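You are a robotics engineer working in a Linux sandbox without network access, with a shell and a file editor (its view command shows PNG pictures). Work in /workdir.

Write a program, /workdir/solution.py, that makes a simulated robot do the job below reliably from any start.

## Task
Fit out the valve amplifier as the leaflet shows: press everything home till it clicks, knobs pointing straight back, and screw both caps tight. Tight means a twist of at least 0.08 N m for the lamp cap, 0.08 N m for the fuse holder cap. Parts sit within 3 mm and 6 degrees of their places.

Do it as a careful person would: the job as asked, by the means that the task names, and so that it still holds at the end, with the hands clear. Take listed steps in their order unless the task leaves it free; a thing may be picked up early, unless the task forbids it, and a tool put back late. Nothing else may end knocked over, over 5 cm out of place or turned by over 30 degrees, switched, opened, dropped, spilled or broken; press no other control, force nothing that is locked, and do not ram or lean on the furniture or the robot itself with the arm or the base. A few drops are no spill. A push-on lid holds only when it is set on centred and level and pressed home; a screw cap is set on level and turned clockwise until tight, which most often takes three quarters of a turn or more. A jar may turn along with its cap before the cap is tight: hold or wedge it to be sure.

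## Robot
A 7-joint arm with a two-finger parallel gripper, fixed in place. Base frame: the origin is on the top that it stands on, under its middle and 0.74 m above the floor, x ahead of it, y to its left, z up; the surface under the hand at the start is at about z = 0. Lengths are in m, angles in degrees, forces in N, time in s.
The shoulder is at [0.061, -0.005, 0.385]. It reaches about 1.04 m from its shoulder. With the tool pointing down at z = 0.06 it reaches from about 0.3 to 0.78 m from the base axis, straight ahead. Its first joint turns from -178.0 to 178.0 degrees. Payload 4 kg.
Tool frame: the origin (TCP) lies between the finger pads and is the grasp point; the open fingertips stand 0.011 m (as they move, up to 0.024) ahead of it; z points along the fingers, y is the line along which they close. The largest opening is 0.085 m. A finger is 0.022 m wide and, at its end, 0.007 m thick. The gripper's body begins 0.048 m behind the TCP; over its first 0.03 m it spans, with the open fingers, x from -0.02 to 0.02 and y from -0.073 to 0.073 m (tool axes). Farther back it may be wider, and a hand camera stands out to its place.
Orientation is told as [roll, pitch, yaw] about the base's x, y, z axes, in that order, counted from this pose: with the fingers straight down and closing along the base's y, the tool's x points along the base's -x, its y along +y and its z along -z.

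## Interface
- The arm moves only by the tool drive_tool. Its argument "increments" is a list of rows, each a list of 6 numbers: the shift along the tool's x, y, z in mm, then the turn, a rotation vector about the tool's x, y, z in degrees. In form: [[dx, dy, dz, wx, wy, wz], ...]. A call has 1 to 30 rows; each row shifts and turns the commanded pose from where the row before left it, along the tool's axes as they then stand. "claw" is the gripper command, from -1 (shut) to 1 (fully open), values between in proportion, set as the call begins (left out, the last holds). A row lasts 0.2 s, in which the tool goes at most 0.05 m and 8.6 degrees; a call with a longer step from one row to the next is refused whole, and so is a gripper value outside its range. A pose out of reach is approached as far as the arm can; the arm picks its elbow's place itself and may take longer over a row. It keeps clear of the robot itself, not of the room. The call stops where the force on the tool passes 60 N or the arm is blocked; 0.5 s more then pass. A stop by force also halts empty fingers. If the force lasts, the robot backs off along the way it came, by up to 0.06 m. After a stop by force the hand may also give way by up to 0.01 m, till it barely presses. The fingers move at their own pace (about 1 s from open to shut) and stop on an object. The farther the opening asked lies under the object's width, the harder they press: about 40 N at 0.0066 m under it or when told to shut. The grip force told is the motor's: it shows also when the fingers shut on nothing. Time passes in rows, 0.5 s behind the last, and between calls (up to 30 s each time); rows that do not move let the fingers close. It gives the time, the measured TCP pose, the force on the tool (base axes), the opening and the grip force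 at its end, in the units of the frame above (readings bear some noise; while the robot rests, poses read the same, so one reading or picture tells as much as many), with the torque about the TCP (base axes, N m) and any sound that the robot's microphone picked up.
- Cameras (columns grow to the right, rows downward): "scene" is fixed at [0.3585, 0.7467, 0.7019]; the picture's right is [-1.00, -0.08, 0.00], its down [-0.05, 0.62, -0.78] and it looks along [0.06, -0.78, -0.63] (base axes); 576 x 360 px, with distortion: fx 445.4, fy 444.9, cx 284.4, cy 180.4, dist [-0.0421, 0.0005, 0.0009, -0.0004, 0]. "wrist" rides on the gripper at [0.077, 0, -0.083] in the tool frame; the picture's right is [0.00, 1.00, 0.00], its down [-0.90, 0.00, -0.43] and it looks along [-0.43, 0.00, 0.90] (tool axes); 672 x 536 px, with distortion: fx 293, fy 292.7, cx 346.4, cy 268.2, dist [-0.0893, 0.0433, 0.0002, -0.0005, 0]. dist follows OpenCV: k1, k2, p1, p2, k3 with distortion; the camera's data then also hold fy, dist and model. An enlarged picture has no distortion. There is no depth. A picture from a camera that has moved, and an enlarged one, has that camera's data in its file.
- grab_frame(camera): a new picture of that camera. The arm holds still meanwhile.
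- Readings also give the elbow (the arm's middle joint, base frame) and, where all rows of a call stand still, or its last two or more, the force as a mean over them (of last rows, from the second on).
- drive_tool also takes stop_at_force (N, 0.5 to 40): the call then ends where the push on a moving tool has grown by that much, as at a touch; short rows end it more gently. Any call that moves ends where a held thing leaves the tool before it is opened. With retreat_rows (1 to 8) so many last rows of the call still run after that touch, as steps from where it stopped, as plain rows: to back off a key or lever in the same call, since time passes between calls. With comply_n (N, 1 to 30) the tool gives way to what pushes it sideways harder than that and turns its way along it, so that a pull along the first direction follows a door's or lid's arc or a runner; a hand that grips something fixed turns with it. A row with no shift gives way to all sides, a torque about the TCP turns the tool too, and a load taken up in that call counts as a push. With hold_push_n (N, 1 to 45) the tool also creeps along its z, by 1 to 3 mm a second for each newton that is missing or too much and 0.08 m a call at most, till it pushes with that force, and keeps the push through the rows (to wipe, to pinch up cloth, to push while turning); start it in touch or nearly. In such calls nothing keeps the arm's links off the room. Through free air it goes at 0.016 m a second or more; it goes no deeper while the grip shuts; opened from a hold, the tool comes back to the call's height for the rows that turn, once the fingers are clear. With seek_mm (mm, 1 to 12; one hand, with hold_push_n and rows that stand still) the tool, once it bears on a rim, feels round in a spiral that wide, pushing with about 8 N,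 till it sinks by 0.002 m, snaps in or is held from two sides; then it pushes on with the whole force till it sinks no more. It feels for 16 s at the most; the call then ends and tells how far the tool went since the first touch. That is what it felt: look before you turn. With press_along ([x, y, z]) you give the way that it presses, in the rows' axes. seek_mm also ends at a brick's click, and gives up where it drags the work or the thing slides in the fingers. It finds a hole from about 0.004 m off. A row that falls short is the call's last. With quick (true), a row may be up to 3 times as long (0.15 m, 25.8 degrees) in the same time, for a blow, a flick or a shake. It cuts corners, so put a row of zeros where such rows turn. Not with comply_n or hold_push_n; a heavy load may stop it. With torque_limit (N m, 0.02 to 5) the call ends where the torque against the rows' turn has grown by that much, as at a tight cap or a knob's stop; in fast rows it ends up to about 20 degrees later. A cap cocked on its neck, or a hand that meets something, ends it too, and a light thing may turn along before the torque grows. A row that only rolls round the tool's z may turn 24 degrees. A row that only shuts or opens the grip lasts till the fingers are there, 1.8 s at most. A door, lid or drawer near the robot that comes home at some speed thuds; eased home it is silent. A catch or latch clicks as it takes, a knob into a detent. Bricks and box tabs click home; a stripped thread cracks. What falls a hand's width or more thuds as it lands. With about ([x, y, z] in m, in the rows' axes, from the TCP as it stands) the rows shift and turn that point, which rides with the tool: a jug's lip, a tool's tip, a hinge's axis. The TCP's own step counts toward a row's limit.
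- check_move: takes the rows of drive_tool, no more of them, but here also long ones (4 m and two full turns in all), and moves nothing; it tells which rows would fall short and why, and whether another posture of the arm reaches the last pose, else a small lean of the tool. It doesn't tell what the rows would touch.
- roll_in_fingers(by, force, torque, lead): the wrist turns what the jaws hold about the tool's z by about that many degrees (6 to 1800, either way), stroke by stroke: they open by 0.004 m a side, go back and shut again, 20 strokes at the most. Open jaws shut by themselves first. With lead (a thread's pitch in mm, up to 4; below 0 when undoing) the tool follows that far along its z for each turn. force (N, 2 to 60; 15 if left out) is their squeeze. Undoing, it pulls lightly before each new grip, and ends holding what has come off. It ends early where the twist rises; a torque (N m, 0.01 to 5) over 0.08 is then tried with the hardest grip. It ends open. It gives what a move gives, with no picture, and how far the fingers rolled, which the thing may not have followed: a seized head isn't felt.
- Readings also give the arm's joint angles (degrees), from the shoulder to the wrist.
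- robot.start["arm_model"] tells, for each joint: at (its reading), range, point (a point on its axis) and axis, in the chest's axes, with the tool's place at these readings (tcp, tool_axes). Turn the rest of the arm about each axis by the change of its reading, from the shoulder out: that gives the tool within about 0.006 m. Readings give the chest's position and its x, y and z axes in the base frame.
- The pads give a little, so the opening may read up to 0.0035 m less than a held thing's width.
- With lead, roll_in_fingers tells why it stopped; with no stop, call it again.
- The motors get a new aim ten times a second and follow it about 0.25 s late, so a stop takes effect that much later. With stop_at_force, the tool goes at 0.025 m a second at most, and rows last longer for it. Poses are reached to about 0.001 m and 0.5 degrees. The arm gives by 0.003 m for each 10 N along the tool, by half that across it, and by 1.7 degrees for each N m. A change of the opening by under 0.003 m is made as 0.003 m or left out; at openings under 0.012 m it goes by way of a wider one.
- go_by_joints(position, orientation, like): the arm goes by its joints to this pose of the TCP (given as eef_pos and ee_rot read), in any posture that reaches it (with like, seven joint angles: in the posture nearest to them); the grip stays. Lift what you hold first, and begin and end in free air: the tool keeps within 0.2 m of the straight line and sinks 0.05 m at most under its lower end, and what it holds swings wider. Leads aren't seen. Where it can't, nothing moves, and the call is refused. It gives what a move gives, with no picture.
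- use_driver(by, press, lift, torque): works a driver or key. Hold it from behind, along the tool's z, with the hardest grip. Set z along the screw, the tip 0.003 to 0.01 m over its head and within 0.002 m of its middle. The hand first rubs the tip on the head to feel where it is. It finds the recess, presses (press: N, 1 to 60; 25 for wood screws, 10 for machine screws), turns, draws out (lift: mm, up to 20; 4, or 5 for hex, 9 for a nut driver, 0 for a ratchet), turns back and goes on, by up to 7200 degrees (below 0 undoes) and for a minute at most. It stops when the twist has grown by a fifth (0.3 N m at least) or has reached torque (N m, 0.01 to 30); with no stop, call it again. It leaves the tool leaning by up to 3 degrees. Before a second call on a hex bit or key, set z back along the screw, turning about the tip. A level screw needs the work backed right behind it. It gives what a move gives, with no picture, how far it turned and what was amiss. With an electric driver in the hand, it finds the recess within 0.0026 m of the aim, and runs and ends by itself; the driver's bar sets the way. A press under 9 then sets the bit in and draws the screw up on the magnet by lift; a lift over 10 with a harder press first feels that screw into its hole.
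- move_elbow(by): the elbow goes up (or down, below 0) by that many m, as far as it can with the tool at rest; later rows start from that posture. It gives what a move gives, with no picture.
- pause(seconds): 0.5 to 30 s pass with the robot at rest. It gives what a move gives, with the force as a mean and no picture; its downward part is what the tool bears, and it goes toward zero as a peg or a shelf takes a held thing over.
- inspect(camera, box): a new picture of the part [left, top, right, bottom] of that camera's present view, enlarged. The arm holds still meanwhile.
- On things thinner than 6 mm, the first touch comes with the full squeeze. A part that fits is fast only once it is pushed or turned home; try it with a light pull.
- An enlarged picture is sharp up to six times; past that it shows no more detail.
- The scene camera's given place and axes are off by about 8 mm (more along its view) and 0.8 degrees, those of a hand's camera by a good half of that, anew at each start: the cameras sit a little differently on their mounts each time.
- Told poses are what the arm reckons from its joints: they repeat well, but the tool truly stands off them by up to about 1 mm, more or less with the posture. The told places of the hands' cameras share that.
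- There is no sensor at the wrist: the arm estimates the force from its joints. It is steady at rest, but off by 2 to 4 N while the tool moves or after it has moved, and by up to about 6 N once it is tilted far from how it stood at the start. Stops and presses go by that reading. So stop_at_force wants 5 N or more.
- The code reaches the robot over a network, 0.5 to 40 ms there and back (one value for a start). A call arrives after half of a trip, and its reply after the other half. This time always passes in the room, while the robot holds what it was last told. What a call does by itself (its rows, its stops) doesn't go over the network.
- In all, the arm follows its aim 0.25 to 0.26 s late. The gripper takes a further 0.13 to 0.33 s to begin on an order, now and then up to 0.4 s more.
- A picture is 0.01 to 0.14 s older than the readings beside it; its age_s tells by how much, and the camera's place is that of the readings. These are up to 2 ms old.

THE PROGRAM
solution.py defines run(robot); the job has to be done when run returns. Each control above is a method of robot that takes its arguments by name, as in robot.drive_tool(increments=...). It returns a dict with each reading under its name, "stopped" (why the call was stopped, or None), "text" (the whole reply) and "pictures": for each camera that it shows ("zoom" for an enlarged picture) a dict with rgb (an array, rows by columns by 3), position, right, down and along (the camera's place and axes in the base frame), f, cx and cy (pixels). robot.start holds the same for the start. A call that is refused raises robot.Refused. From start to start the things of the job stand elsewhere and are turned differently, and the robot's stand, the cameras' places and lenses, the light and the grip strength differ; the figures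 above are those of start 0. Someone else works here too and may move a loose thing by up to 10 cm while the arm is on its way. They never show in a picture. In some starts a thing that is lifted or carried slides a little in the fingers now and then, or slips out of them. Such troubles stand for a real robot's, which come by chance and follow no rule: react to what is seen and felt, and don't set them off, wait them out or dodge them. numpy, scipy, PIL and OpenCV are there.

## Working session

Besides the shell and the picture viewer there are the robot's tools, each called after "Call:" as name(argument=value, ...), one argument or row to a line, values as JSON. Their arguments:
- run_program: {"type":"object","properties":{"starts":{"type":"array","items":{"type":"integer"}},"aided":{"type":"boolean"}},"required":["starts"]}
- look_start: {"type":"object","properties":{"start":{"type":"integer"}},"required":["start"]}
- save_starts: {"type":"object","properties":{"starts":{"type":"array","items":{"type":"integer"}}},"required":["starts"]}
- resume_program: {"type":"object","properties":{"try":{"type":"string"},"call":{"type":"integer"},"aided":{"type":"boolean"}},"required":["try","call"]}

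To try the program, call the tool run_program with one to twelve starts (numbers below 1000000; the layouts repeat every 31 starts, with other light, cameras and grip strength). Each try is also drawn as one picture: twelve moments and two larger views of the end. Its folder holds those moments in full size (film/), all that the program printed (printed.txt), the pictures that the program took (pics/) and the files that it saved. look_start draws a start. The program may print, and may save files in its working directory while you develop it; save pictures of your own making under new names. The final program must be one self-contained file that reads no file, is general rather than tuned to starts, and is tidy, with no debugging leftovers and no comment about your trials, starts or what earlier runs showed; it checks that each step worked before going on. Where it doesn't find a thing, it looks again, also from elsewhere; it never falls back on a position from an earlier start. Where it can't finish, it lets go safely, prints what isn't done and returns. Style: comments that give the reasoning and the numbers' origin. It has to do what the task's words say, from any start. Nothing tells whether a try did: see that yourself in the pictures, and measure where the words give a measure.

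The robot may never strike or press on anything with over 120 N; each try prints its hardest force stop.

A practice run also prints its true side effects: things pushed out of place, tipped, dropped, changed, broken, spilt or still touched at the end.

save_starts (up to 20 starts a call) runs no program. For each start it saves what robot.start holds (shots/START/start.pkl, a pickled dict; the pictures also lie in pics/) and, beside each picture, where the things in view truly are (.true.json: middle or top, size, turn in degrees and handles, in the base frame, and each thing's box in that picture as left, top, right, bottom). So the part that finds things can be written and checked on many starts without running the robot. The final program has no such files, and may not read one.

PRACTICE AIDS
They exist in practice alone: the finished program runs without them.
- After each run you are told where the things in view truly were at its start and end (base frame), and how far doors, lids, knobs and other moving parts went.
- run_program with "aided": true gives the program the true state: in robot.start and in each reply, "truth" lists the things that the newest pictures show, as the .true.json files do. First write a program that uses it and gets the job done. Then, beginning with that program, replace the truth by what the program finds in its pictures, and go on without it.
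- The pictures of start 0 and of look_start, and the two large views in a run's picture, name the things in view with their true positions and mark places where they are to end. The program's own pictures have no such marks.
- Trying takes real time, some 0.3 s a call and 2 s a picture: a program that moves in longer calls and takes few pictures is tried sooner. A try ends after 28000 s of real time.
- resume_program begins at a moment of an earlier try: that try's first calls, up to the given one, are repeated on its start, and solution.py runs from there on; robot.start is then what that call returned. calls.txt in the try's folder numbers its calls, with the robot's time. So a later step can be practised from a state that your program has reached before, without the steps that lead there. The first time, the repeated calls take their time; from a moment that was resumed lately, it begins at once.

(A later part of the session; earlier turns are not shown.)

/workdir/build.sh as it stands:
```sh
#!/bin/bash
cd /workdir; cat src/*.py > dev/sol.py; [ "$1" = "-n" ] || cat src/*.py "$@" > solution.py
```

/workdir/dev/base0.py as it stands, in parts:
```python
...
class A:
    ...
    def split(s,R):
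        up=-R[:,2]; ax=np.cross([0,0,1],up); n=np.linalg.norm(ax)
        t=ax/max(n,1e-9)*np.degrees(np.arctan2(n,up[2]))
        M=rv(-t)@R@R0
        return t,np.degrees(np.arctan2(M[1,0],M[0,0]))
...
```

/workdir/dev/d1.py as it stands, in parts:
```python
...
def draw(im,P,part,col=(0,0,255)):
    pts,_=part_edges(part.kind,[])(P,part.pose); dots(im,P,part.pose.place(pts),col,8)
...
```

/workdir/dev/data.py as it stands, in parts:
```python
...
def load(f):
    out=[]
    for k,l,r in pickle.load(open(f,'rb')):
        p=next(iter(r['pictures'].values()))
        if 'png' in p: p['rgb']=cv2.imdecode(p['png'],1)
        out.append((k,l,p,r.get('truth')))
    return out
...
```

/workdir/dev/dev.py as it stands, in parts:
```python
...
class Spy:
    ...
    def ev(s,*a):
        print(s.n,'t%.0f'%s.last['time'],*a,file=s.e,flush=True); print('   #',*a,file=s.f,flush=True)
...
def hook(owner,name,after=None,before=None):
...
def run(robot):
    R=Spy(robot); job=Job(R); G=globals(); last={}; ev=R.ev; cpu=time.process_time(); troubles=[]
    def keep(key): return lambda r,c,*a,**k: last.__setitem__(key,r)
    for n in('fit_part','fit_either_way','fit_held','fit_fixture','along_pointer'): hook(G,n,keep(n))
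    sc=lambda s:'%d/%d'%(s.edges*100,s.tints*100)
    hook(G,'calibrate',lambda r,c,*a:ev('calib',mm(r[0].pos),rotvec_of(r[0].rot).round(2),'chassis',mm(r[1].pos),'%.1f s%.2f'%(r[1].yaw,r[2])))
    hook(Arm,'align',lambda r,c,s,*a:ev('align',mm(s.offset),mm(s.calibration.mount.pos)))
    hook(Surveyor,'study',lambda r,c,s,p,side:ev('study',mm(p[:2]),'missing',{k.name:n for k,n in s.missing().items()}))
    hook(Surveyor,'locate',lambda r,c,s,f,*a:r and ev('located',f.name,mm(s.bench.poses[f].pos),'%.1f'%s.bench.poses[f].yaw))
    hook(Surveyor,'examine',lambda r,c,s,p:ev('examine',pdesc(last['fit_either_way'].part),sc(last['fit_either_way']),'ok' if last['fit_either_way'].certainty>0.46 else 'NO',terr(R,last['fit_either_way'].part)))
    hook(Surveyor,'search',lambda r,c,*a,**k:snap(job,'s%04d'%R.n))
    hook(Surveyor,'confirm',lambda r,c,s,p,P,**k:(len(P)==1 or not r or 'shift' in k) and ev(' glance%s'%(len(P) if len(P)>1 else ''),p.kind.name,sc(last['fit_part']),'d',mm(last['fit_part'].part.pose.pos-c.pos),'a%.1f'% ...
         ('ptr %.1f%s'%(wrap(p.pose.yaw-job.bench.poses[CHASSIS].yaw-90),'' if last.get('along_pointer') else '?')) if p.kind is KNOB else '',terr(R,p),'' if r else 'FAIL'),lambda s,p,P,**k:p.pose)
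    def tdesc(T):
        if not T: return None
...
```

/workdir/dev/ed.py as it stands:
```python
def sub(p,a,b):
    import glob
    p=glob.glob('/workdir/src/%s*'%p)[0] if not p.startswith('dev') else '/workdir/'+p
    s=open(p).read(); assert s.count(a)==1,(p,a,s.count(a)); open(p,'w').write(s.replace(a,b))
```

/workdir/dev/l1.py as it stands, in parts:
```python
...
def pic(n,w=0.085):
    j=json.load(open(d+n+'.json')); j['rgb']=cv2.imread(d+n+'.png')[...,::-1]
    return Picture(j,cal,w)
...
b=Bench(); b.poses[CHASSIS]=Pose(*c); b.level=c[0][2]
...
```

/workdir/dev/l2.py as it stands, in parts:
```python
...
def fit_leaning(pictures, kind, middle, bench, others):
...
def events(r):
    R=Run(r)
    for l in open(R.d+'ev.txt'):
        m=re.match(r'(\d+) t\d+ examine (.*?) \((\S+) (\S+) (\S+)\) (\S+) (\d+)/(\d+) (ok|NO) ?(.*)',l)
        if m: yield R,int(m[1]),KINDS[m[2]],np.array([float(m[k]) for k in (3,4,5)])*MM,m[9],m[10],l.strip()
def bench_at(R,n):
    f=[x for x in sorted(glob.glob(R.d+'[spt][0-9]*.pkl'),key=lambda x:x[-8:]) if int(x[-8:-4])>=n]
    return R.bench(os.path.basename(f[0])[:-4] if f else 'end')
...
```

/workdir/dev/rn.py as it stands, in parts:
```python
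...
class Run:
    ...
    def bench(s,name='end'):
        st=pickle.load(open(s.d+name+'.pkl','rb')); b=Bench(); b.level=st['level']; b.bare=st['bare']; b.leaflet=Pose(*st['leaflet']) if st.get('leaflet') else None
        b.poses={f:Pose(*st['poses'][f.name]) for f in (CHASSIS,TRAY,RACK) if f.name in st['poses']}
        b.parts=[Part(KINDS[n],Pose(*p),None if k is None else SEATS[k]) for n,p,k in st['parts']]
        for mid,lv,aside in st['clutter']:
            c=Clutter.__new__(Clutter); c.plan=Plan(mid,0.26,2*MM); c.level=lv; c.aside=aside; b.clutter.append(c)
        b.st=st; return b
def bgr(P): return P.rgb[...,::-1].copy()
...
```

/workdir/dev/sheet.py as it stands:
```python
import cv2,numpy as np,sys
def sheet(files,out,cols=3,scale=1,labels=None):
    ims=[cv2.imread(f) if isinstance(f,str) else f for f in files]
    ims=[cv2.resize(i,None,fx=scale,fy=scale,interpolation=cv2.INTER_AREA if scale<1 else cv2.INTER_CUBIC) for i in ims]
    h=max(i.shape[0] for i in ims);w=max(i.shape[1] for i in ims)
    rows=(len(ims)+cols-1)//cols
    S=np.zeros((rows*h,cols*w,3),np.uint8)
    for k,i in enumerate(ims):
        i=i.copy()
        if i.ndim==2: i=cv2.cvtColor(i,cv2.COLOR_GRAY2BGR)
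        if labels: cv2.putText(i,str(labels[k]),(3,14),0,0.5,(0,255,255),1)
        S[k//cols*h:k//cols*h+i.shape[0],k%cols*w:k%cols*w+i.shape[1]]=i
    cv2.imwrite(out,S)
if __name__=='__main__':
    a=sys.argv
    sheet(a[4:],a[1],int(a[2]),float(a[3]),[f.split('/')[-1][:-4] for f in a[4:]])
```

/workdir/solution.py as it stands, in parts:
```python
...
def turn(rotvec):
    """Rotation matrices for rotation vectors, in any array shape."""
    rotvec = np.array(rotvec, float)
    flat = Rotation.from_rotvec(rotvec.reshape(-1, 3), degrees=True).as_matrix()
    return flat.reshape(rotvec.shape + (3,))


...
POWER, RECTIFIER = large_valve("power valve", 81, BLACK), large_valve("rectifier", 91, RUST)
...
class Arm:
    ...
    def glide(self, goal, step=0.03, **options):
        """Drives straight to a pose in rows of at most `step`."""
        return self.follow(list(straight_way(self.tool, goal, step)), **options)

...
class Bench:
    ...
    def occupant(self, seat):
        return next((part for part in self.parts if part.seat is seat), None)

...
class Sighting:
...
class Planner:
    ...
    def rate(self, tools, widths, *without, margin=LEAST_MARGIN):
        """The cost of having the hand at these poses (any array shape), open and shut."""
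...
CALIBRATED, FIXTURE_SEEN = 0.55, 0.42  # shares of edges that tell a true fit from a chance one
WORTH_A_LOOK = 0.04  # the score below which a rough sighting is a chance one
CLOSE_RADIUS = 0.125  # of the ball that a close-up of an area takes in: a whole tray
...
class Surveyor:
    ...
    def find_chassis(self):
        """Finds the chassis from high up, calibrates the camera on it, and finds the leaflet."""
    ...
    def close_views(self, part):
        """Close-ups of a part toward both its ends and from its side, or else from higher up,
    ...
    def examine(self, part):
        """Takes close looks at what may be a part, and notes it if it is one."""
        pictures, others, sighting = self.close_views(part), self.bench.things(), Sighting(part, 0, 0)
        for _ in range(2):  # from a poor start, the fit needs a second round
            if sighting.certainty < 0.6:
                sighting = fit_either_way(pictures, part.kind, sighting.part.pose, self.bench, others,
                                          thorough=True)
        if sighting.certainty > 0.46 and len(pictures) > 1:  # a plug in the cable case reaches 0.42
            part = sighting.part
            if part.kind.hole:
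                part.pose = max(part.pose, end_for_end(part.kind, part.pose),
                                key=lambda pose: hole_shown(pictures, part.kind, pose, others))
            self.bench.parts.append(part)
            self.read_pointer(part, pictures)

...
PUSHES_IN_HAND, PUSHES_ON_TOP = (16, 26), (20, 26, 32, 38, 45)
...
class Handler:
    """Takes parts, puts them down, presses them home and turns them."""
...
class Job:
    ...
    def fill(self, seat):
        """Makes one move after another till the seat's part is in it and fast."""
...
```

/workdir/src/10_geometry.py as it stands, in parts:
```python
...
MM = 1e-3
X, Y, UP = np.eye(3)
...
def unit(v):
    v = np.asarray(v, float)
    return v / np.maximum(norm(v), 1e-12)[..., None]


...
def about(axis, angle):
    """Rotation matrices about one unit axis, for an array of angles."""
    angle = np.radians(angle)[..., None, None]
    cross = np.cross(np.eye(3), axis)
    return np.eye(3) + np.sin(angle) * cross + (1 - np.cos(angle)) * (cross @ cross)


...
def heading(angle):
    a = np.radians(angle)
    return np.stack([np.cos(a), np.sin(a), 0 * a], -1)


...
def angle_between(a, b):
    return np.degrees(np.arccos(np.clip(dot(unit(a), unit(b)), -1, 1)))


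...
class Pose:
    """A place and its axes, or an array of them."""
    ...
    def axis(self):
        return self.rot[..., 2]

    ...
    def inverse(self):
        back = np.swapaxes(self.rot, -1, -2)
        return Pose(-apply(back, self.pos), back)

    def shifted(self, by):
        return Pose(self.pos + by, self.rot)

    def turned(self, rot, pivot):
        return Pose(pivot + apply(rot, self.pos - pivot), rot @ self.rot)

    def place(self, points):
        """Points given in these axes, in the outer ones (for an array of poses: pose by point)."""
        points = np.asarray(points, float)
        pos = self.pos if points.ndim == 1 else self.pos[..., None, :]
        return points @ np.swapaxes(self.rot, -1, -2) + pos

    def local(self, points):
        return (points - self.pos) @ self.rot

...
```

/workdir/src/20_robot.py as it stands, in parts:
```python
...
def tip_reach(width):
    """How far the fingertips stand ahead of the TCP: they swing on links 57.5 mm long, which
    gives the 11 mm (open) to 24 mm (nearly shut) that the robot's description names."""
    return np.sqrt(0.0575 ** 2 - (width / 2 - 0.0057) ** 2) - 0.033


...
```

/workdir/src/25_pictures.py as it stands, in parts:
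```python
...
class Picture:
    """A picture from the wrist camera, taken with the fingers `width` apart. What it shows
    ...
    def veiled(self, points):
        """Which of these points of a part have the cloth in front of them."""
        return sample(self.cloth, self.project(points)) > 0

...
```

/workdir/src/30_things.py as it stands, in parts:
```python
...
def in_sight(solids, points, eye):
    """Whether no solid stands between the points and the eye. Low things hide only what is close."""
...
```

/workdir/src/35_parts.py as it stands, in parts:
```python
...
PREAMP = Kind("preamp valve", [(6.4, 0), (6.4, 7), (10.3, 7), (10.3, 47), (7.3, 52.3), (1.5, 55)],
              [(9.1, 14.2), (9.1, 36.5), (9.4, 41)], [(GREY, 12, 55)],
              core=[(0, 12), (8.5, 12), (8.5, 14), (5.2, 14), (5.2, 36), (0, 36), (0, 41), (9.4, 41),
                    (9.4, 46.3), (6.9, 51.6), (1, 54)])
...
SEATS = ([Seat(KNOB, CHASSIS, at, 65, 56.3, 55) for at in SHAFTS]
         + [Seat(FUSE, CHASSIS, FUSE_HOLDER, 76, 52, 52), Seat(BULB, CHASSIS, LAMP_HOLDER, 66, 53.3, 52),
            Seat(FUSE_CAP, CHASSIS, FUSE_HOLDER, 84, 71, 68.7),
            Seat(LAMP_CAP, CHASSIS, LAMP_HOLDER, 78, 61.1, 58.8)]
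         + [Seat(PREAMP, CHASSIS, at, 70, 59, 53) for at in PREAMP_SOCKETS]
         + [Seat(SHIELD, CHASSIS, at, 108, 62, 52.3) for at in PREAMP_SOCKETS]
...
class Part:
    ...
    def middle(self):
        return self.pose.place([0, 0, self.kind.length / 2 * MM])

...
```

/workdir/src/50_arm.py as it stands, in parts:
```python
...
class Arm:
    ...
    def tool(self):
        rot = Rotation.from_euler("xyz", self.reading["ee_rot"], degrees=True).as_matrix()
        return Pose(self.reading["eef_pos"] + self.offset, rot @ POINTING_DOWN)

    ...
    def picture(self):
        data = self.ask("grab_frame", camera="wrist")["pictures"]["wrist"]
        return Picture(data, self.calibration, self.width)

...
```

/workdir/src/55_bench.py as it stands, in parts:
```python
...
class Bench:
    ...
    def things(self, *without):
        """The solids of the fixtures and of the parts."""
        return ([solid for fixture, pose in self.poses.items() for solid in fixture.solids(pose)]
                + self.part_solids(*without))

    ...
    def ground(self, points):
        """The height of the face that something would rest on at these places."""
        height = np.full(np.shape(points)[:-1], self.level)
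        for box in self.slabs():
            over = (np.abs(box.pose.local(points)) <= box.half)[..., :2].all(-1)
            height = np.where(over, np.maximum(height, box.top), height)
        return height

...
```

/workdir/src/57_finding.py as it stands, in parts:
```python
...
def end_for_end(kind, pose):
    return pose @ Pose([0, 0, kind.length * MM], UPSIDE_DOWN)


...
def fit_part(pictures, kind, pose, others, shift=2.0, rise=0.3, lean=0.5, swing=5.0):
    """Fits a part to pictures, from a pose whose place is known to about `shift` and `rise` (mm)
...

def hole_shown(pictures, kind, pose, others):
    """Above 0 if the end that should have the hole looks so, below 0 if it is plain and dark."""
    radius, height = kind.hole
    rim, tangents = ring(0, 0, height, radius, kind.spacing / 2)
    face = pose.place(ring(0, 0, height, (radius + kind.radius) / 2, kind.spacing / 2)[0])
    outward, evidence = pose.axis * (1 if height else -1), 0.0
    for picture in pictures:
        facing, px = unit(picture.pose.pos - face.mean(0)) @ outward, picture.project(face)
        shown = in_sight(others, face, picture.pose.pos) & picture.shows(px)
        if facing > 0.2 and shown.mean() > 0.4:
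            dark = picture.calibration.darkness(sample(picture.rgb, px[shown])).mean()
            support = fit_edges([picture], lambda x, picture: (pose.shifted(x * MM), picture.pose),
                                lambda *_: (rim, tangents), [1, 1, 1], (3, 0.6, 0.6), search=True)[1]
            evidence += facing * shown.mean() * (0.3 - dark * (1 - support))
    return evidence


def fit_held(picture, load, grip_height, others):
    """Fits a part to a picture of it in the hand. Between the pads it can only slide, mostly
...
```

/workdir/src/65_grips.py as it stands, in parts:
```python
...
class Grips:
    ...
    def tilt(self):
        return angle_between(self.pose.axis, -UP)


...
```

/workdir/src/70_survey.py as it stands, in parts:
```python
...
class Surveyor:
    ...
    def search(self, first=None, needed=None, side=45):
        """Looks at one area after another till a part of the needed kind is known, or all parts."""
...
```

View /workdir/view/a.png

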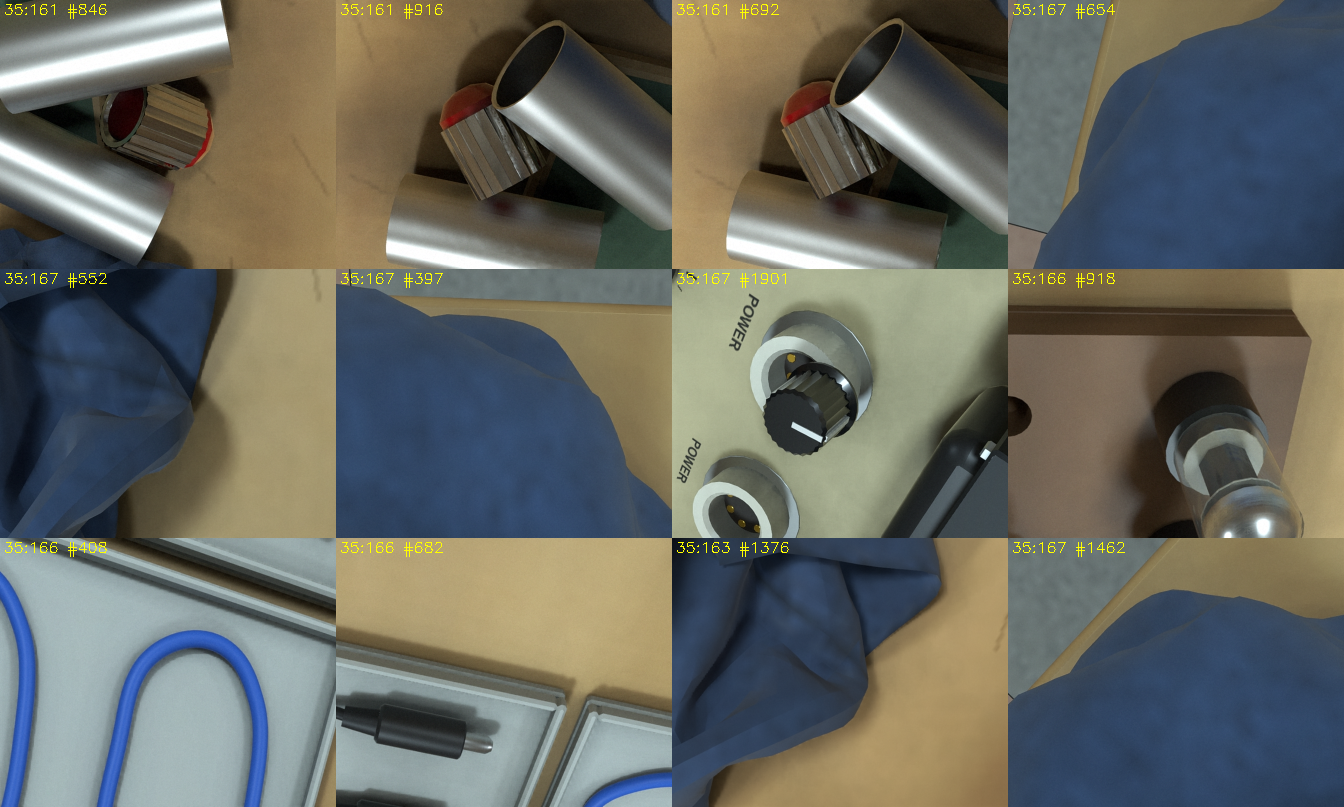

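```bash
cd /workdir/dev; cat > l3.py <<'E'
from l1 import *
from l2 import fit_leaning
seat=SEATS[12]
def tri(P):
    A=0;B=0
    for p in P:
        d=unit(p.pose.rot@np.r_[(p.size/2-p.centre)/p.focal,1]); M=np.eye(3)-np.outer(d,d); A=A+M; B=B+M@p.pose.pos
    return np.linalg.solve(A,B)
P=[pic(n+'_zoom') for n in ('703','706','710')]
m=tri(P); print('aim',m*1e3)
s=fit_leaning(P,PREAMP,m,b,b.things()); print(s.certainty,s.part.middle*1e3,angle_between(s.part.pose.axis,UP))
ims=[]
# after release
p=pic('665_zoom',0.033); res=[]
for lean in (0,6,12):
    for a in range(0,360,45) if lean else [0]:
        q=b.place(seat,seat.snug).turned(about(heading(a),lean),b.place(seat,seat.mouth).pos)
        res.append(fit_part([p],PREAMP,q,b.things(),1,0.5,3))
for s in sorted(res,key=lambda s:-s.score)[:4]: print('rel %.2f'%s.certainty,(s.part.pose.pos-b.place(seat,0).pos)*1e3,s.part.pose.axis.round(2))
s=max(res,key=lambda s:s.score); ims.append(draw(bgr(p),p,s.part))
p=pic('653_zoom',0.021); p=Picture(dict(json.load(open(d+'653_zoom.json')),rgb=p.rgb),cal,0.021,0.5*MM)
print('tool',p.tool.pos*1e3,p.tool.axis,angle_between(p.tool.axis,-UP),'closing',p.tool.rot[:,1])
nom=Part(PREAMP,p.tool.inverse()@b.place(seat,84)); res=[]
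for sw in (-12,-6,0,6,12):
  for sl in (-4,0,4):
    pose=nom.pose.turned(about(Y,sw),np.zeros(3))@Pose(UP*sl*MM); pose=pose.shifted(-Y*Part(PREAMP,pose).middle[1])
    h=pose.local(UP*(tip_reach(0.021)-5*MM))[2]
    s=fit_held(p,Part(PREAMP,pose),h,b.things()); res.append(s)
    print(sw,sl,'h%.0f'%(h*1e3),'%.2f'%s.certainty,((s.part.pose.pos-b.place(seat,0).pos)*1e3).round(1),s.part.pose.axis.round(2))
ims.append(draw(bgr(p),p,max(res,key=lambda s:s.score).part)); ims.append(draw(bgr(p),p,res[7].part))
cv2.imwrite('/workdir/view/a.png',cv2.resize(np.hstack(ims),None,fx=0.8,fy=0.8))
E
python3 l3.py
```

```text
aim [291.42200093  99.80492124  79.75454943]
0.6558309603266598 [289.39528844  93.16092658  85.48417393] 23.802095932534176
rel 0.75 [-3.54918701 -0.77547612 59.33461431] [0.12 0.14 0.98]
rel 0.69 [-0.60384132 -1.64974603 59.37840491] [0.06 0.15 0.99]
rel 0.66 [ 1.53038212 -5.60084585 59.68883539] [0.01 0.24 0.97]
rel 0.57 [ 4.34187777 -2.13891646 59.37849683] [-0.09  0.12  0.99]
tool [290.88135602 102.69512232 131.85171208] [-0.19881403 -0.67651727 -0.70908206] 44.839721597696965 closing [-0.95999621  0.28000572  0.00201953]
-12 -4 h42 0.49 [ 2.7 10.3 81.9] [-0.06 -0.21  0.98]
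-12 0 h38 0.49 [ 2.9 11.2 82.8] [-0.07 -0.23  0.97]
-12 4 h34 0.50 [ 2.8 10.4 83.9] [-0.06 -0.21  0.98]
-6 -4 h40 0.72 [ 0.5  3.7 79.2] [-0.02 -0.06  1.  ]
-6 0 h36 0.72 [ 0.5  3.7 80.7] [-0.02 -0.06  1.  ]
-6 4 h32 0.76 [ 0.5  3.6 83.2] [-0.01 -0.05  1.  ]
0 -4 h39 0.72 [-0.4  0.2 81.1] [0.01 0.02 1.  ]
0 0 h35 0.71 [-0.3  0.3 82.6] [0.01 0.03 1.  ]
0 4 h31 0.72 [-0.2  0.4 84.5] [0.01 0.03 1.  ]
6 -4 h37 0.65 [-1.2 -3.  82.4] [0.03 0.1  0.99]
6 0 h33 0.64 [-1.8 -4.4 85. ] [0.04 0.14 0.99]
6 4 h29 0.68 [-1.8 -4.7 88.6] [0.05 0.16 0.99]
12 -4 h36 0.66 [ -3.5 -10.   85. ] [0.07 0.24 0.97]
12 0 h32 0.73 [-3.2 -9.5 88.7] [0.07 0.24 0.97]
12 4 h28 0.68 [-3.1 -9.3 89.9] [0.07 0.25 0.97]
```

View /workdir/view/a.png

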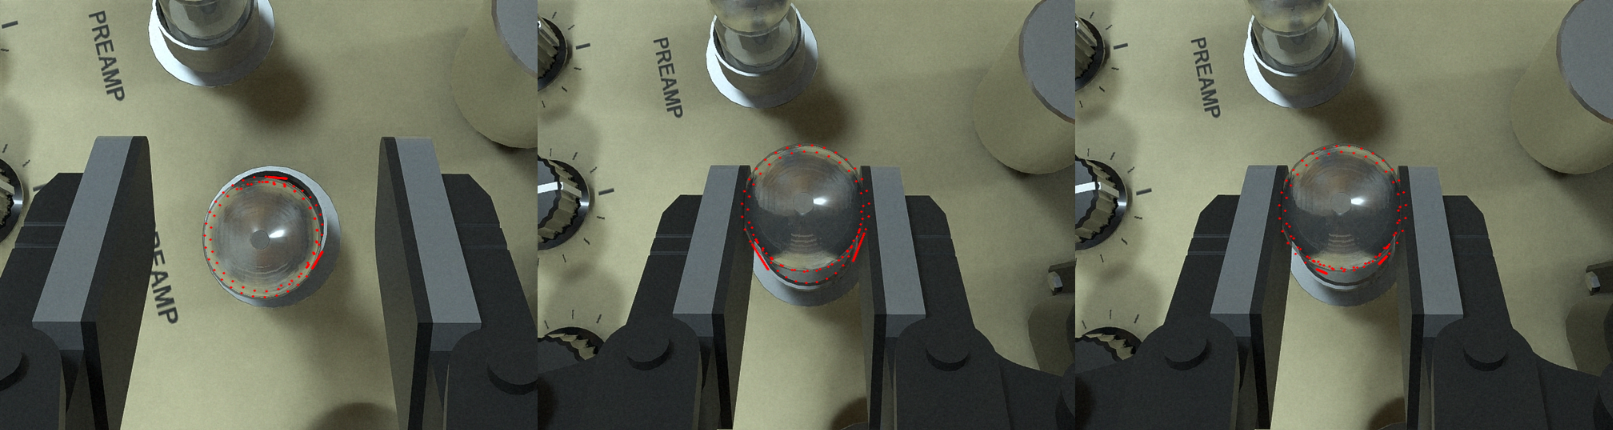

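```bash
cd /workdir/dev; cat > l4.py <<'E'
from l1 import *
seat=SEATS[12]
for n in ('653_zoom','665_zoom'):
    p=pic(n); print(n,(p.tool.pos-b.place(seat,0).pos)*1e3,angle_between(p.tool.axis,-UP),p.tool.rot[:,1].round(3))
E
python3 l4.py; cd ../runs; python3 - <<'E'
import glob,re,collections
import numpy as np
rows=[]
for f in sorted(glob.glob('0[23]*_start*/ev.txt')):
    r=int(f[:3])
    if r<29 or r in (35,38): continue
    plan=None
    L=open(f).read().split('\n')
    for i,l in enumerate(L):
        m=re.search(r'PLAN (.*?) \(.*\) (\S+) c\S+ (END )?a(\d+) h(\S+) tilt(\d+) -> (\w+)',l)
        if m: plan=(m[1],int(m[4]),m[7],f[:12]); first=True
        m=re.search(r' held (\d+)/(\d+) d \((\S+) (\S+) (\S+)\) a(\S+)',l)
        if m and plan and first and plan[2]=='seat':
            first=False
            nxt=[x for x in L[i+1:i+12] if 'inserted' in x or 'TROUBLE' in x][:1]
            rows.append((plan[0],plan[1],float(m[6]),np.hypot(float(m[3]),float(m[4])),int(m[1]),plan[3],nxt))
print(len(rows))
for k in ('preamp valve','power valve','rectifier','shield','bulb','fuse','knob','lamp cap','fuse cap'):
    for lo,hi in ((0,10),(10,25),(25,33),(33,55),(55,180)):
        R=[x for x in rows if x[0]==k and lo<=x[1]<hi]
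        if R: print(k,lo,hi,len(R),'swivel med %.1f p90 %.1f max %.1f'%(np.median([x[2] for x in R]),np.percentile([x[2] for x in R],90),max(x[2] for x in R)),'side med %.1f max %.1f'%(np.median([x[3] for x in R]),max(x[3] for x in R)))
for x in rows:
    if x[2]>3.5 and x[0] in('preamp valve','power valve','rectifier','shield'): print(x)
E
```

```text
653_zoom [  4.29280435  16.19180259 132.18965233] 44.839721597696965 [-0.96   0.28   0.002]
665_zoom [  4.80631423  19.11451576 149.31305204] 46.87380138772443 [-0.949  0.314 -0.016]
1035
preamp valve 0 10 103 swivel med 1.3 p90 2.1 max 2.7 side med 0.7 max 2.0
preamp valve 10 25 1 swivel med 0.5 p90 0.5 max 0.5 side med 0.4 max 0.4
preamp valve 25 33 4 swivel med 1.4 p90 1.7 max 1.8 side med 1.0 max 1.3
preamp valve 33 55 52 swivel med 0.9 p90 2.0 max 5.4 side med 0.7 max 3.5
preamp valve 55 180 2 swivel med 0.9 p90 1.2 max 1.3 side med 0.6 max 0.9
power valve 0 10 99 swivel med 0.2 p90 0.5 max 1.4 side med 0.4 max 1.9
power valve 10 25 5 swivel med 0.6 p90 1.2 max 1.6 side med 0.5 max 1.0
power valve 33 55 2 swivel med 2.6 p90 2.8 max 2.8 side med 1.8 max 1.9
rectifier 0 10 25 swivel med 0.5 p90 1.2 max 1.5 side med 0.4 max 1.5
rectifier 10 25 25 swivel med 1.1 p90 1.4 max 2.0 side med 0.7 max 1.3
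rectifier 33 55 4 swivel med 1.0 p90 1.4 max 1.4 side med 1.5 max 2.0
shield 0 10 70 swivel med 0.2 p90 0.3 max 0.5 side med 0.6 max 1.7
shield 10 25 4 swivel med 0.5 p90 0.7 max 0.8 side med 0.8 max 1.2
shield 25 33 4 swivel med 0.4 p90 3.1 max 4.1 side med 0.6 max 1.6
shield 33 55 64 swivel med 0.2 p90 1.2 max 3.4 side med 0.5 max 2.4
shield 55 180 20 swivel med 0.5 p90 1.8 max 5.6 side med 0.8 max 4.0
bulb 10 25 10 swivel med 2.0 p90 2.9 max 3.6 side med 0.8 max 1.3
bulb 25 33 14 swivel med 1.3 p90 2.2 max 2.4 side med 0.4 max 1.1
bulb 33 55 29 swivel med 1.7 p90 2.7 max 4.6 side med 0.6 max 1.3
bulb 55 180 1 swivel med 0.6 p90 0.6 max 0.6 side med 0.6 max 0.6
fuse 0 10 1 swivel med 2.4 p90 2.4 max 2.4 side med 1.4 max 1.4
fuse 10 25 50 swivel med 2.1 p90 3.1 max 3.5 side med 1.3 max 2.1
fuse 25 33 3 swivel med 1.7 p90 2.0 max 2.1 side med 1.3 max 1.4
knob 0 10 172 swivel med 1.4 p90 4.0 max 5.1 side med 0.6 max 5.4
knob 10 25 160 swivel med 1.7 p90 3.0 max 3.6 side med 0.6 max 8.3
knob 25 33 1 swivel med 2.0 p90 2.0 max 2.0 side med 1.2 max 1.2
knob 33 55 2 swivel med 2.0 p90 2.0 max 2.0 side med 0.3 max 0.4
lamp cap 10 25 48 swivel med 0.6 p90 0.9 max 1.6 side med 0.5 max 1.1
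lamp cap 25 33 2 swivel med 1.0 p90 1.6 max 1.7 side med 0.7 max 0.8
lamp cap 33 55 4 swivel med 0.2 p90 1.0 max 1.3 side med 0.4 max 0.7
fuse cap 10 25 53 swivel med 1.3 p90 2.9 max 3.1 side med 0.6 max 1.2
fuse cap 25 33 1 swivel med 1.3 p90 1.3 max 1.3 side med 0.6 max 0.6
('shield', 30, 4.1, np.float64(1.6492422502470643), 93, '031_start121', ['831 t1382  inserted foot (-1.1 0.5 52.0) clicks 1'])
('shield', 68, 3.6, np.float64(2.247220505424423), 58, '034_start155', ['792 t1235  inserted foot (0.6 -0.4 55.6) clicks 0'])
('preamp valve', 37, 5.4, np.float64(3.4885527085024814), 63, '034_start157', ['659 t1023  inserted foot (0.9 -0.2 53.4) clicks 1'])
('shield', 68, 5.6, np.float64(4.0), 93, '037_start173', ['796 t1217  inserted foot (1.8 -2.2 52.4) clicks 1'])
('preamp valve', 37, 4.0, np.float64(2.220360331117452), 71, '039_start182', ['815 t1271  inserted foot (0.3 0.3 53.1) clicks 1'])
```

```bash
cd /workdir/dev; python3 - <<'E'
from ed import sub
sub('57','''def hole_shown(pictures''','''def fit_leaning(pictures, kind, point, bench, others):
    """Fits a part that leans on something about here, as in a socket's mouth or against a wall."""
    fits = []
    for slope, step in ((22, 45), (48, 30)):
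        for side, lift in itertools.product(range(0, 360, step), (0, 12, 24)):
            pose = Pose(point, about(heading(side), slope)) @ Pose(-UP * kind.length / 2 * MM)
            pose = pose.shifted(UP * (bench.ground(point) + lift * MM - pose.place(kind.hull)[:, 2].min()))
            fits += [fit_part(pictures, kind, way, [], shift=3, rise=4, lean=8, swing=8)
                     for way in (pose, end_for_end(kind, pose))]
    for count in (4, 4):
        fits = [fit_part(pictures, kind, fit.part.pose, others, shift=1.5, rise=1.5, lean=4, swing=4)
                for fit in sorted(fits, key=lambda fit: -fit.score)[:count]]
    best = max(fits, key=lambda fit: fit.score)
    # So many trials make chance fits better by 0.07, and more so where little of the part is in sight.
    hull = best.part.pose.place(kind.hull)
    shown = np.mean([in_sight(others, hull, picture.pose.pos) & ~picture.veiled(hull) for picture in pictures])
    best.edges -= 0.07 + max(0, 0.6 - shown)
    best.shown = shown
    return best


def hole_shown(pictures''')
E
cd ..; ./build.sh -n; cd dev; cat > l5.py <<'E'
import l2, sol, re
from rn import *
L=sorted(open('/tmp/f1.txt').readlines()+open('/tmp/f2.txt').readlines(),key=lambda l:-float(l.split('=> ')[1][:4]))[:16]
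want=[tuple(l.split()[:2]) for l in L]+[('40:186','969'),('40:186','1203'),('40:186','1302')]
for r in sorted({w[0] for w in want}):
    for R,n,kind,mid,ok,T,l in l2.events(r):
        if (r,str(n)) in want:
            P=[R.pic(k) for k in [k for k in sorted(R.files) if k<=n][-3:]]; b=l2.bench_at(R,n)
            s=sol.fit_leaning(P,kind,mid,b,b.things()); print(r,n,kind.name,'%.2f shown %.2f tilt %.0f'%(s.certainty,s.shown,angle_between(s.part.pose.axis,UP)),flush=True)
E
python3 l5.py; sed -i 's/^from l2 import fit_leaning//' l3.py; sed -i 's/print(s.certainty,s.part.middle/print(s.certainty,s.shown,s.part.middle/' l3.py; python3 l3.py | head -2
```

```text
35:161 692 lamp cap 0.45 shown 0.81 tilt 63
35:161 846 lamp cap 0.52 shown 0.89 tilt 119
35:161 916 lamp cap 0.48 shown 0.82 tilt 62
35:166 408 fuse 0.41 shown 0.86 tilt 150
35:166 682 fuse 0.38 shown 1.00 tilt 141
35:166 907 fuse 0.34 shown 1.00 tilt 118
35:166 918 fuse 0.28 shown 0.40 tilt 43
35:167 397 knob 0.05 shown 0.22 tilt 50
35:167 552 knob 0.06 shown 0.19 tilt 153
35:167 654 knob 0.07 shown 0.13 tilt 40
35:167 1462 knob -0.01 shown 0.20 tilt 136
35:167 2960 knob -0.11 shown 0.14 tilt 30
40:186 969 preamp valve 0.60 shown 0.80 tilt 25
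40:186 1116 preamp valve 0.34 shown 0.96 tilt 139
40:186 1203 preamp valve 0.58 shown 0.96 tilt 25
40:186 1302 preamp valve 0.57 shown 1.00 tilt 25
40:186 1355 preamp valve 0.36 shown 0.93 tilt 132
40:186 1587 preamp valve 0.36 shown 0.96 tilt 130
40:186 2031 preamp valve 0.32 shown 0.93 tilt 128
aim [291.42200093  99.80492124  79.75454943]
0.5886825886464909 0.8611111111111112 [289.39528844  93.16092658  85.48417393] 23.802095932534176
```

```bash
cd /workdir/dev; python3 - <<'E'
from ed import sub
sub('57','''    best.shown = shown
''','')
sub('57','''    for count in (4, 4):
        fits = [fit_part(pictures, kind, fit.part.pose, others, shift=1.5, rise=1.5, lean=4, swing=4)
                for fit in sorted(fits, key=lambda fit: -fit.score)[:count]]
''','''    for _ in range(2):
        fits = [fit_part(pictures, kind, fit.part.pose, others, shift=1.5, rise=1.5, lean=4, swing=4)
                for fit in sorted(fits, key=lambda fit: -fit.score)[:4]]
''')
sub('57','''    shown = np.mean([in_sight(others, hull, picture.pose.pos) & ~picture.veiled(hull) for picture in pictures])
''','''    shown = np.mean([in_sight(others, hull, p.pose.pos) & ~p.veiled(hull) for p in pictures])
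''')
sub('70','''        pictures, others, sighting = self.close_views(part), self.bench.things(), Sighting(part, 0, 0)
        for _ in range(2):''','''        pictures, others, sighting = self.close_views(part), self.bench.things(), Sighting(part, 0, 0)
        if len(pictures) < 2:
            return
        for _ in range(2):''')
sub('70','''        if sighting.certainty > 0.46 and len(pictures) > 1:  # a plug in the cable case reaches 0.42
''','''        if sighting.certainty <= RECOGNISED:
            sighting = fit_leaning(pictures, part.kind, part.middle, self.bench, others)
        if sighting.certainty > RECOGNISED:
''')
sub('70','''WORTH_A_LOOK = ''','''RECOGNISED = 0.46  # the certainty that tells a part from a plug in the cable case, which reaches 0.42
WORTH_A_LOOK = ''')
E
python3 - <<'E'
s=open('/workdir/dev/dev.py').read()
s=s.replace("""    for n in('fit_part','fit_either_way','fit_held','fit_fixture','along_pointer'): hook(G,n,keep(n))
""","""    for n in('fit_part','fit_either_way','fit_held','fit_fixture','along_pointer'): hook(G,n,keep(n))
    hook(G,'fit_leaning',lambda r,c,*a:(last.__setitem__('fit_either_way',r),r.certainty>0.4 and ev('  leaning fit %.2f'%r.certainty)))
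    hook(Surveyor,'check_seat',lambda r,c,s,seat:ev('check_seat',bool(s.bench.occupant(seat))))
""")
open('/workdir/dev/dev.py','w').write(s)
E
cat > x6.py <<'E'


# experiment: valves are let go leaning in their sockets
def experiment(job,R):
    arm,mv=job.arm,job.mover
    rng=np.random.default_rng(int(R.start['pictures']['wrist']['rgb'].sum())%100000)
    count=collections.Counter(); now=[None]; lost=[]
    push=Handler.push_till_click
    def leaning(s,forces,too_deep):
        seat=SEATS[now[0]]
        if mv.load and seat.kind in (PREAMP,POWER,RECTIFIER) and count[now[0]]<1 and forces is PUSHES_IN_HAND:
            count[now[0]]+=1
            belief=mv.load.pose
            arm.glide(arm.tool.shifted(UP*(2 if seat.kind is PREAMP else 1.5)*MM))
            a=rng.uniform(8,22) if seat.kind is PREAMP else rng.uniform(5,12)
            sign=1 if (arm.tool.rot[:,0][2]<0) else -1
            tool=min((arm.tool.turned(turn(k*a*arm.tool.rot[:,1]),job.bench.place(seat,seat.mouth).pos) for k in (1,-1)),key=lambda t:job.planner.rate(t[None],s.width)[0])
            upright=arm.tool@belief
            arm.glide(tool,0.003)
            arm.glide(arm.tool.shifted(-UP*4*MM),0.002,stop_at_force=6)
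            mv.load.pose=arm.tool.inverse()@upright
            R.ev('LEAN',seat.kind.name,'%.1f'%a)
            return False
        return push(s,forces,too_deep)
    Handler.push_till_click=leaning
    job.surveyor.find_chassis(); job.surveyor.search()
    for k,seat in enumerate(SEATS):
        if seat.kind not in (PREAMP,POWER,RECTIFIER): continue
        now[0]=k
        try: job.fill(seat); job.done.append(seat)
        except Hopeless as t:
            R.ev('GAVE UP',t); lost.append(k); job.plans=[]
            for step in (job.unload,job.handler.put_down_here):
                if mv.load:
                    with contextlib.suppress(Trouble): step()
            if len(lost)>1: break
    sys.stdout.write('lost %s\n'%lost)
E
cd ..; ./build.sh dev/dev.py dev/x6.py; python3 -c "import solution"
```

```text
(no output)
```

Call:
run_program(
  starts=[191,190,192,195],
  aided=true,
)

```text
start 191: the program ran to its end; ended at 1080 s after 752 calls; force stops 0; side effects: none; picture: runs/042_start191/film.png
truly, at the start (base frame, m): amplifier chassis middle [0.284, 0.126, 0.057], turned 89.0 degrees; preamp valve middle [0.247, 0.527, 0.011], turned 167.0 degrees; valve shield middle [0.36, -0.162, 0.022], turned 101.0 degrees; preamp valve middle [0.238, 0.422, 0.041], turned -90.0 degrees; valve shield middle [0.343, -0.21, 0.039], turned -92.0 degrees; preamp valve middle [0.238, 0.362, 0.041], turned -90.0 degrees; valve shield middle [0.341, -0.275, 0.039], turned -92.0 degrees; power valve middle [0.3, 0.482, 0.05], turned -90.0 degrees; power valve middle [0.3, 0.422, 0.05], turned -90.0 degrees; rectifier valve middle [0.3, 0.362, 0.055], turned -90.0 degrees; amplifier knob middle [0.296, -0.141, 0.017], turned -72.0 degrees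; amplifier knob middle [0.293, -0.202, 0.017], turned -127.0 degrees; amplifier knob middle [0.291, -0.264, 0.017], turned -42.0 degrees; amplifier knob middle [0.252, -0.151, 0.017], turned -102.0 degrees; amplifier knob middle [0.25, -0.213, 0.017], turned -62.0 degrees; amplifier knob middle [0.248, -0.275, 0.017], turned -147.0 degrees
truly, at the end (base frame, m): amplifier chassis middle [0.284, 0.126, 0.057], turned 89.0 degrees; preamp valve middle [0.285, 0.086, 0.081], turned 18.0 degrees; valve shield middle [0.36, -0.162, 0.022], turned 101.0 degrees; preamp valve middle [0.284, 0.031, 0.081], turned -107.0 degrees; valve shield middle [0.343, -0.21, 0.039], turned -92.0 degrees; preamp valve middle [0.282, -0.024, 0.081], turned -107.0 degrees; valve shield middle [0.341, -0.275, 0.039], turned -92.0 degrees; power valve middle [0.289, 0.212, 0.094], turned -16.0 degrees; power valve middle [0.287, 0.151, 0.094], turned -122.0 degrees; rectifier valve middle [0.29, 0.276, 0.099], turned -138.0 degrees; amplifier knob middle [0.296, -0.141, 0.017], turned -72.0 degrees; amplifier knob middle [0.293, -0.202, 0.017], turned -127.0 degrees; amplifier knob middle [0.291, -0.264, 0.017], turned -42.0 degrees; amplifier knob middle [0.252, -0.151, 0.017], turned -102.0 degrees; amplifier knob middle [0.25, -0.213, 0.017], turned -62.0 degrees; amplifier knob middle [0.248, -0.275, 0.017], turned -147.0 degrees
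lost []
done 6 t1080 cpu107 calls 752 rss 498 6 troubles 132:the preamp valve is not where it should  | 221:the preamp valve is not where it should  | 350:the preamp valve is not where it should

start 190: the program ran to its end; ended at 1809 s after 1099 calls; force stops 1, the hardest at 60 N; side effects: none; picture: runs/042_start190/film.png
truly, at the start (base frame, m): amplifier chassis middle [0.355, -0.035, 0.057], turned -136.0 degrees; preamp valve middle [0.572, 0.253, 0.041], turned -133.0 degrees; valve shield middle [0.211, -0.281, 0.039], turned -135.0 degrees; preamp valve middle [0.531, 0.21, 0.041], turned -133.0 degrees; valve shield middle [0.165, -0.327, 0.039], turned -135.0 degrees; preamp valve middle [0.458, 0.203, 0.011], turned 24.0 degrees; valve shield middle [0.119, -0.373, 0.039], turned -135.0 degrees; power valve middle [0.618, 0.211, 0.05], turned -133.0 degrees; power valve middle [0.576, 0.167, 0.05], turned -133.0 degrees; rectifier valve middle [0.535, 0.123, 0.055], turned -133.0 degrees; amplifier knob middle [0.178, -0.244, 0.017], turned -115.0 degrees; amplifier knob middle [0.134, -0.288, 0.017], turned -170.0 degrees; amplifier knob middle [0.09, -0.332, 0.017], turned -85.0 degrees; amplifier knob middle [0.139, -0.222, 0.017], turned -145.0 degrees; amplifier knob middle [0.095, -0.266, 0.017], turned -105.0 degrees; amplifier knob middle [0.051, -0.31, 0.017], turned 170.0 degrees
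truly, at the end (base frame, m): amplifier chassis middle [0.355, -0.035, 0.057], turned -136.0 degrees; mains fuse middle [0.045, -0.25, 0.024], turned -135.0 degrees; preamp valve middle [0.462, 0.071, 0.081], turned 117.0 degrees; valve shield middle [0.211, -0.281, 0.039], turned -135.0 degrees; preamp valve middle [0.383, -0.006, 0.081], turned 73.0 degrees; valve shield middle [0.165, -0.327, 0.039], turned -135.0 degrees; preamp valve middle [0.319, -0.103, 0.063], turned 159.0 degrees; valve shield middle [0.119, -0.373, 0.039], turned -135.0 degrees; power valve middle [0.291, -0.093, 0.094], turned -167.0 degrees; power valve middle [0.336, -0.051, 0.094], turned -166.0 degrees; rectifier valve middle [0.246, -0.137, 0.099], turned 150.0 degrees; amplifier knob middle [0.178, -0.244, 0.017], turned -115.0 degrees; amplifier knob middle [0.134, -0.288, 0.017], turned -170.0 degrees; amplifier knob middle [0.09, -0.332, 0.017], turned -85.0 degrees; amplifier knob middle [0.139, -0.222, 0.017], turned -145.0 degrees; amplifier knob middle [0.095, -0.266, 0.017], turned -105.0 degrees
lost [11]
done 5 t1809 cpu159 calls 1099 rss 574 12 troubles 115:the preamp valve does not click | 188:the preamp valve does not click | 260:the preamp valve has shifted

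start 192: the program ran to its end; ended at 1762 s after 1158 calls; force stops 0; side effects: none; picture: runs/042_start192/film.png
truly, at the start (base frame, m): amplifier chassis middle [0.287, 0.262, 0.057], turned -91.0 degrees; preamp valve middle [0.238, 0.632, 0.041], turned -90.0 degrees; valve shield middle [0.354, 0.042, 0.02], turned 142.0 degrees; preamp valve middle [0.19, 0.541, 0.011], turned -97.0 degrees; valve shield middle [0.365, -0.02, 0.022], turned -80.0 degrees; preamp valve middle [0.238, 0.512, 0.041], turned -90.0 degrees; valve shield middle [0.36, -0.154, 0.022], turned -91.0 degrees; power valve middle [0.3, 0.632, 0.05], turned -90.0 degrees; power valve middle [0.3, 0.572, 0.05], turned -90.0 degrees; rectifier valve middle [0.3, 0.512, 0.055], turned -90.0 degrees; amplifier knob middle [0.298, 0.003, 0.017], turned -70.0 degrees; amplifier knob middle [0.298, -0.059, 0.017], turned -125.0 degrees; amplifier knob middle [0.298, -0.121, 0.017], turned -40.0 degrees; amplifier knob middle [0.255, -0.009, 0.017], turned -100.0 degrees; amplifier knob middle [0.255, -0.071, 0.017], turned -60.0 degrees; amplifier knob middle [0.255, -0.133, 0.017], turned -145.0 degrees
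truly, at the end (base frame, m): amplifier chassis middle [0.287, 0.262, 0.057], turned -91.0 degrees; valve shield middle [0.354, 0.042, 0.02], turned 142.0 degrees; preamp valve middle [0.289, 0.412, 0.081], turned 74.0 degrees; valve shield middle [0.365, -0.02, 0.022], turned -80.0 degrees; preamp valve middle [0.287, 0.357, 0.081], turned -129.0 degrees; valve shield middle [0.36, -0.154, 0.022], turned -91.0 degrees; power valve middle [0.282, 0.175, 0.094], turned 149.0 degrees; power valve middle [0.284, 0.237, 0.094], turned -1.0 degrees; rectifier valve middle [0.28, 0.112, 0.099], turned -122.0 degrees; amplifier knob middle [0.298, 0.003, 0.017], turned -70.0 degrees; amplifier knob middle [0.298, -0.059, 0.017], turned -125.0 degrees; amplifier knob middle [0.298, -0.121, 0.017], turned -40.0 degrees; amplifier knob middle [0.255, -0.009, 0.017], turned -100.0 degrees; amplifier knob middle [0.255, -0.071, 0.017], turned -60.0 degrees; amplifier knob middle [0.255, -0.133, 0.017], turned -145.0 degrees; pilot bulb middle [0.258, -0.187, 0.005], turned 121.0 degrees
lost [12]
done 5 t1762 cpu203 calls 1158 rss 531 21 troubles 166:the preamp valve is not where it should  | 269:the preamp valve is not where it should  | 374:the preamp valve is not where it should

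start 195: the program ran to its end; ended at 1364 s after 894 calls; force stops 0; side effects: none; picture: runs/042_start195/film.png
truly, at the start (base frame, m): amplifier chassis middle [0.284, 0.147, 0.057], turned -93.0 degrees; preamp valve middle [0.193, 0.516, 0.011], turned -87.0 degrees; valve shield middle [0.348, -0.1, 0.039], turned -90.0 degrees; preamp valve middle [0.244, 0.474, 0.041], turned -92.0 degrees; valve shield middle [0.348, -0.165, 0.039], turned -90.0 degrees; preamp valve middle [0.242, 0.414, 0.041], turned -92.0 degrees; valve shield middle [0.372, -0.233, 0.022], turned 163.0 degrees; power valve middle [0.308, 0.532, 0.05], turned -92.0 degrees; power valve middle [0.306, 0.472, 0.05], turned -92.0 degrees; rectifier valve middle [0.358, 0.405, 0.015], turned -16.0 degrees; amplifier knob middle [0.298, -0.097, 0.017], turned -70.0 degrees; amplifier knob middle [0.298, -0.159, 0.017], turned -125.0 degrees; amplifier knob middle [0.298, -0.221, 0.017], turned -40.0 degrees; amplifier knob middle [0.255, -0.109, 0.017], turned -100.0 degrees; amplifier knob middle [0.255, -0.171, 0.017], turned -60.0 degrees; amplifier knob middle [0.255, -0.233, 0.017], turned -145.0 degrees
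truly, at the end (base frame, m): amplifier chassis middle [0.284, 0.147, 0.057], turned -93.0 degrees; mains fuse middle [0.208, -0.195, 0.024], turned -90.0 degrees; preamp valve middle [0.284, 0.187, 0.081], turned -136.0 degrees; valve shield middle [0.348, -0.1, 0.039], turned -90.0 degrees; preamp valve middle [0.29, 0.297, 0.081], turned 11.0 degrees; valve shield middle [0.348, -0.165, 0.039], turned -90.0 degrees; preamp valve middle [0.288, 0.242, 0.081], turned 56.0 degrees; valve shield middle [0.372, -0.233, 0.022], turned 163.0 degrees; power valve middle [0.279, 0.059, 0.095], turned -168.0 degrees; power valve middle [0.28, 0.122, 0.094], turned -124.0 degrees; rectifier valve middle [0.224, -0.055, 0.019], turned -68.0 degrees; amplifier knob middle [0.298, -0.097, 0.017], turned -70.0 degrees; amplifier knob middle [0.298, -0.159, 0.017], turned -125.0 degrees; amplifier knob middle [0.298, -0.221, 0.017], turned -40.0 degrees; amplifier knob middle [0.257, -0.116, 0.017], turned -104.0 degrees; amplifier knob middle [0.255, -0.171, 0.017], turned -60.0 degrees
lost [18]
done 5 t1364 cpu184 calls 894 rss 574 14 troubles 143:the preamp valve is not where it should  | 290:the preamp valve does not click | 386:the preamp valve is not where it should
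```

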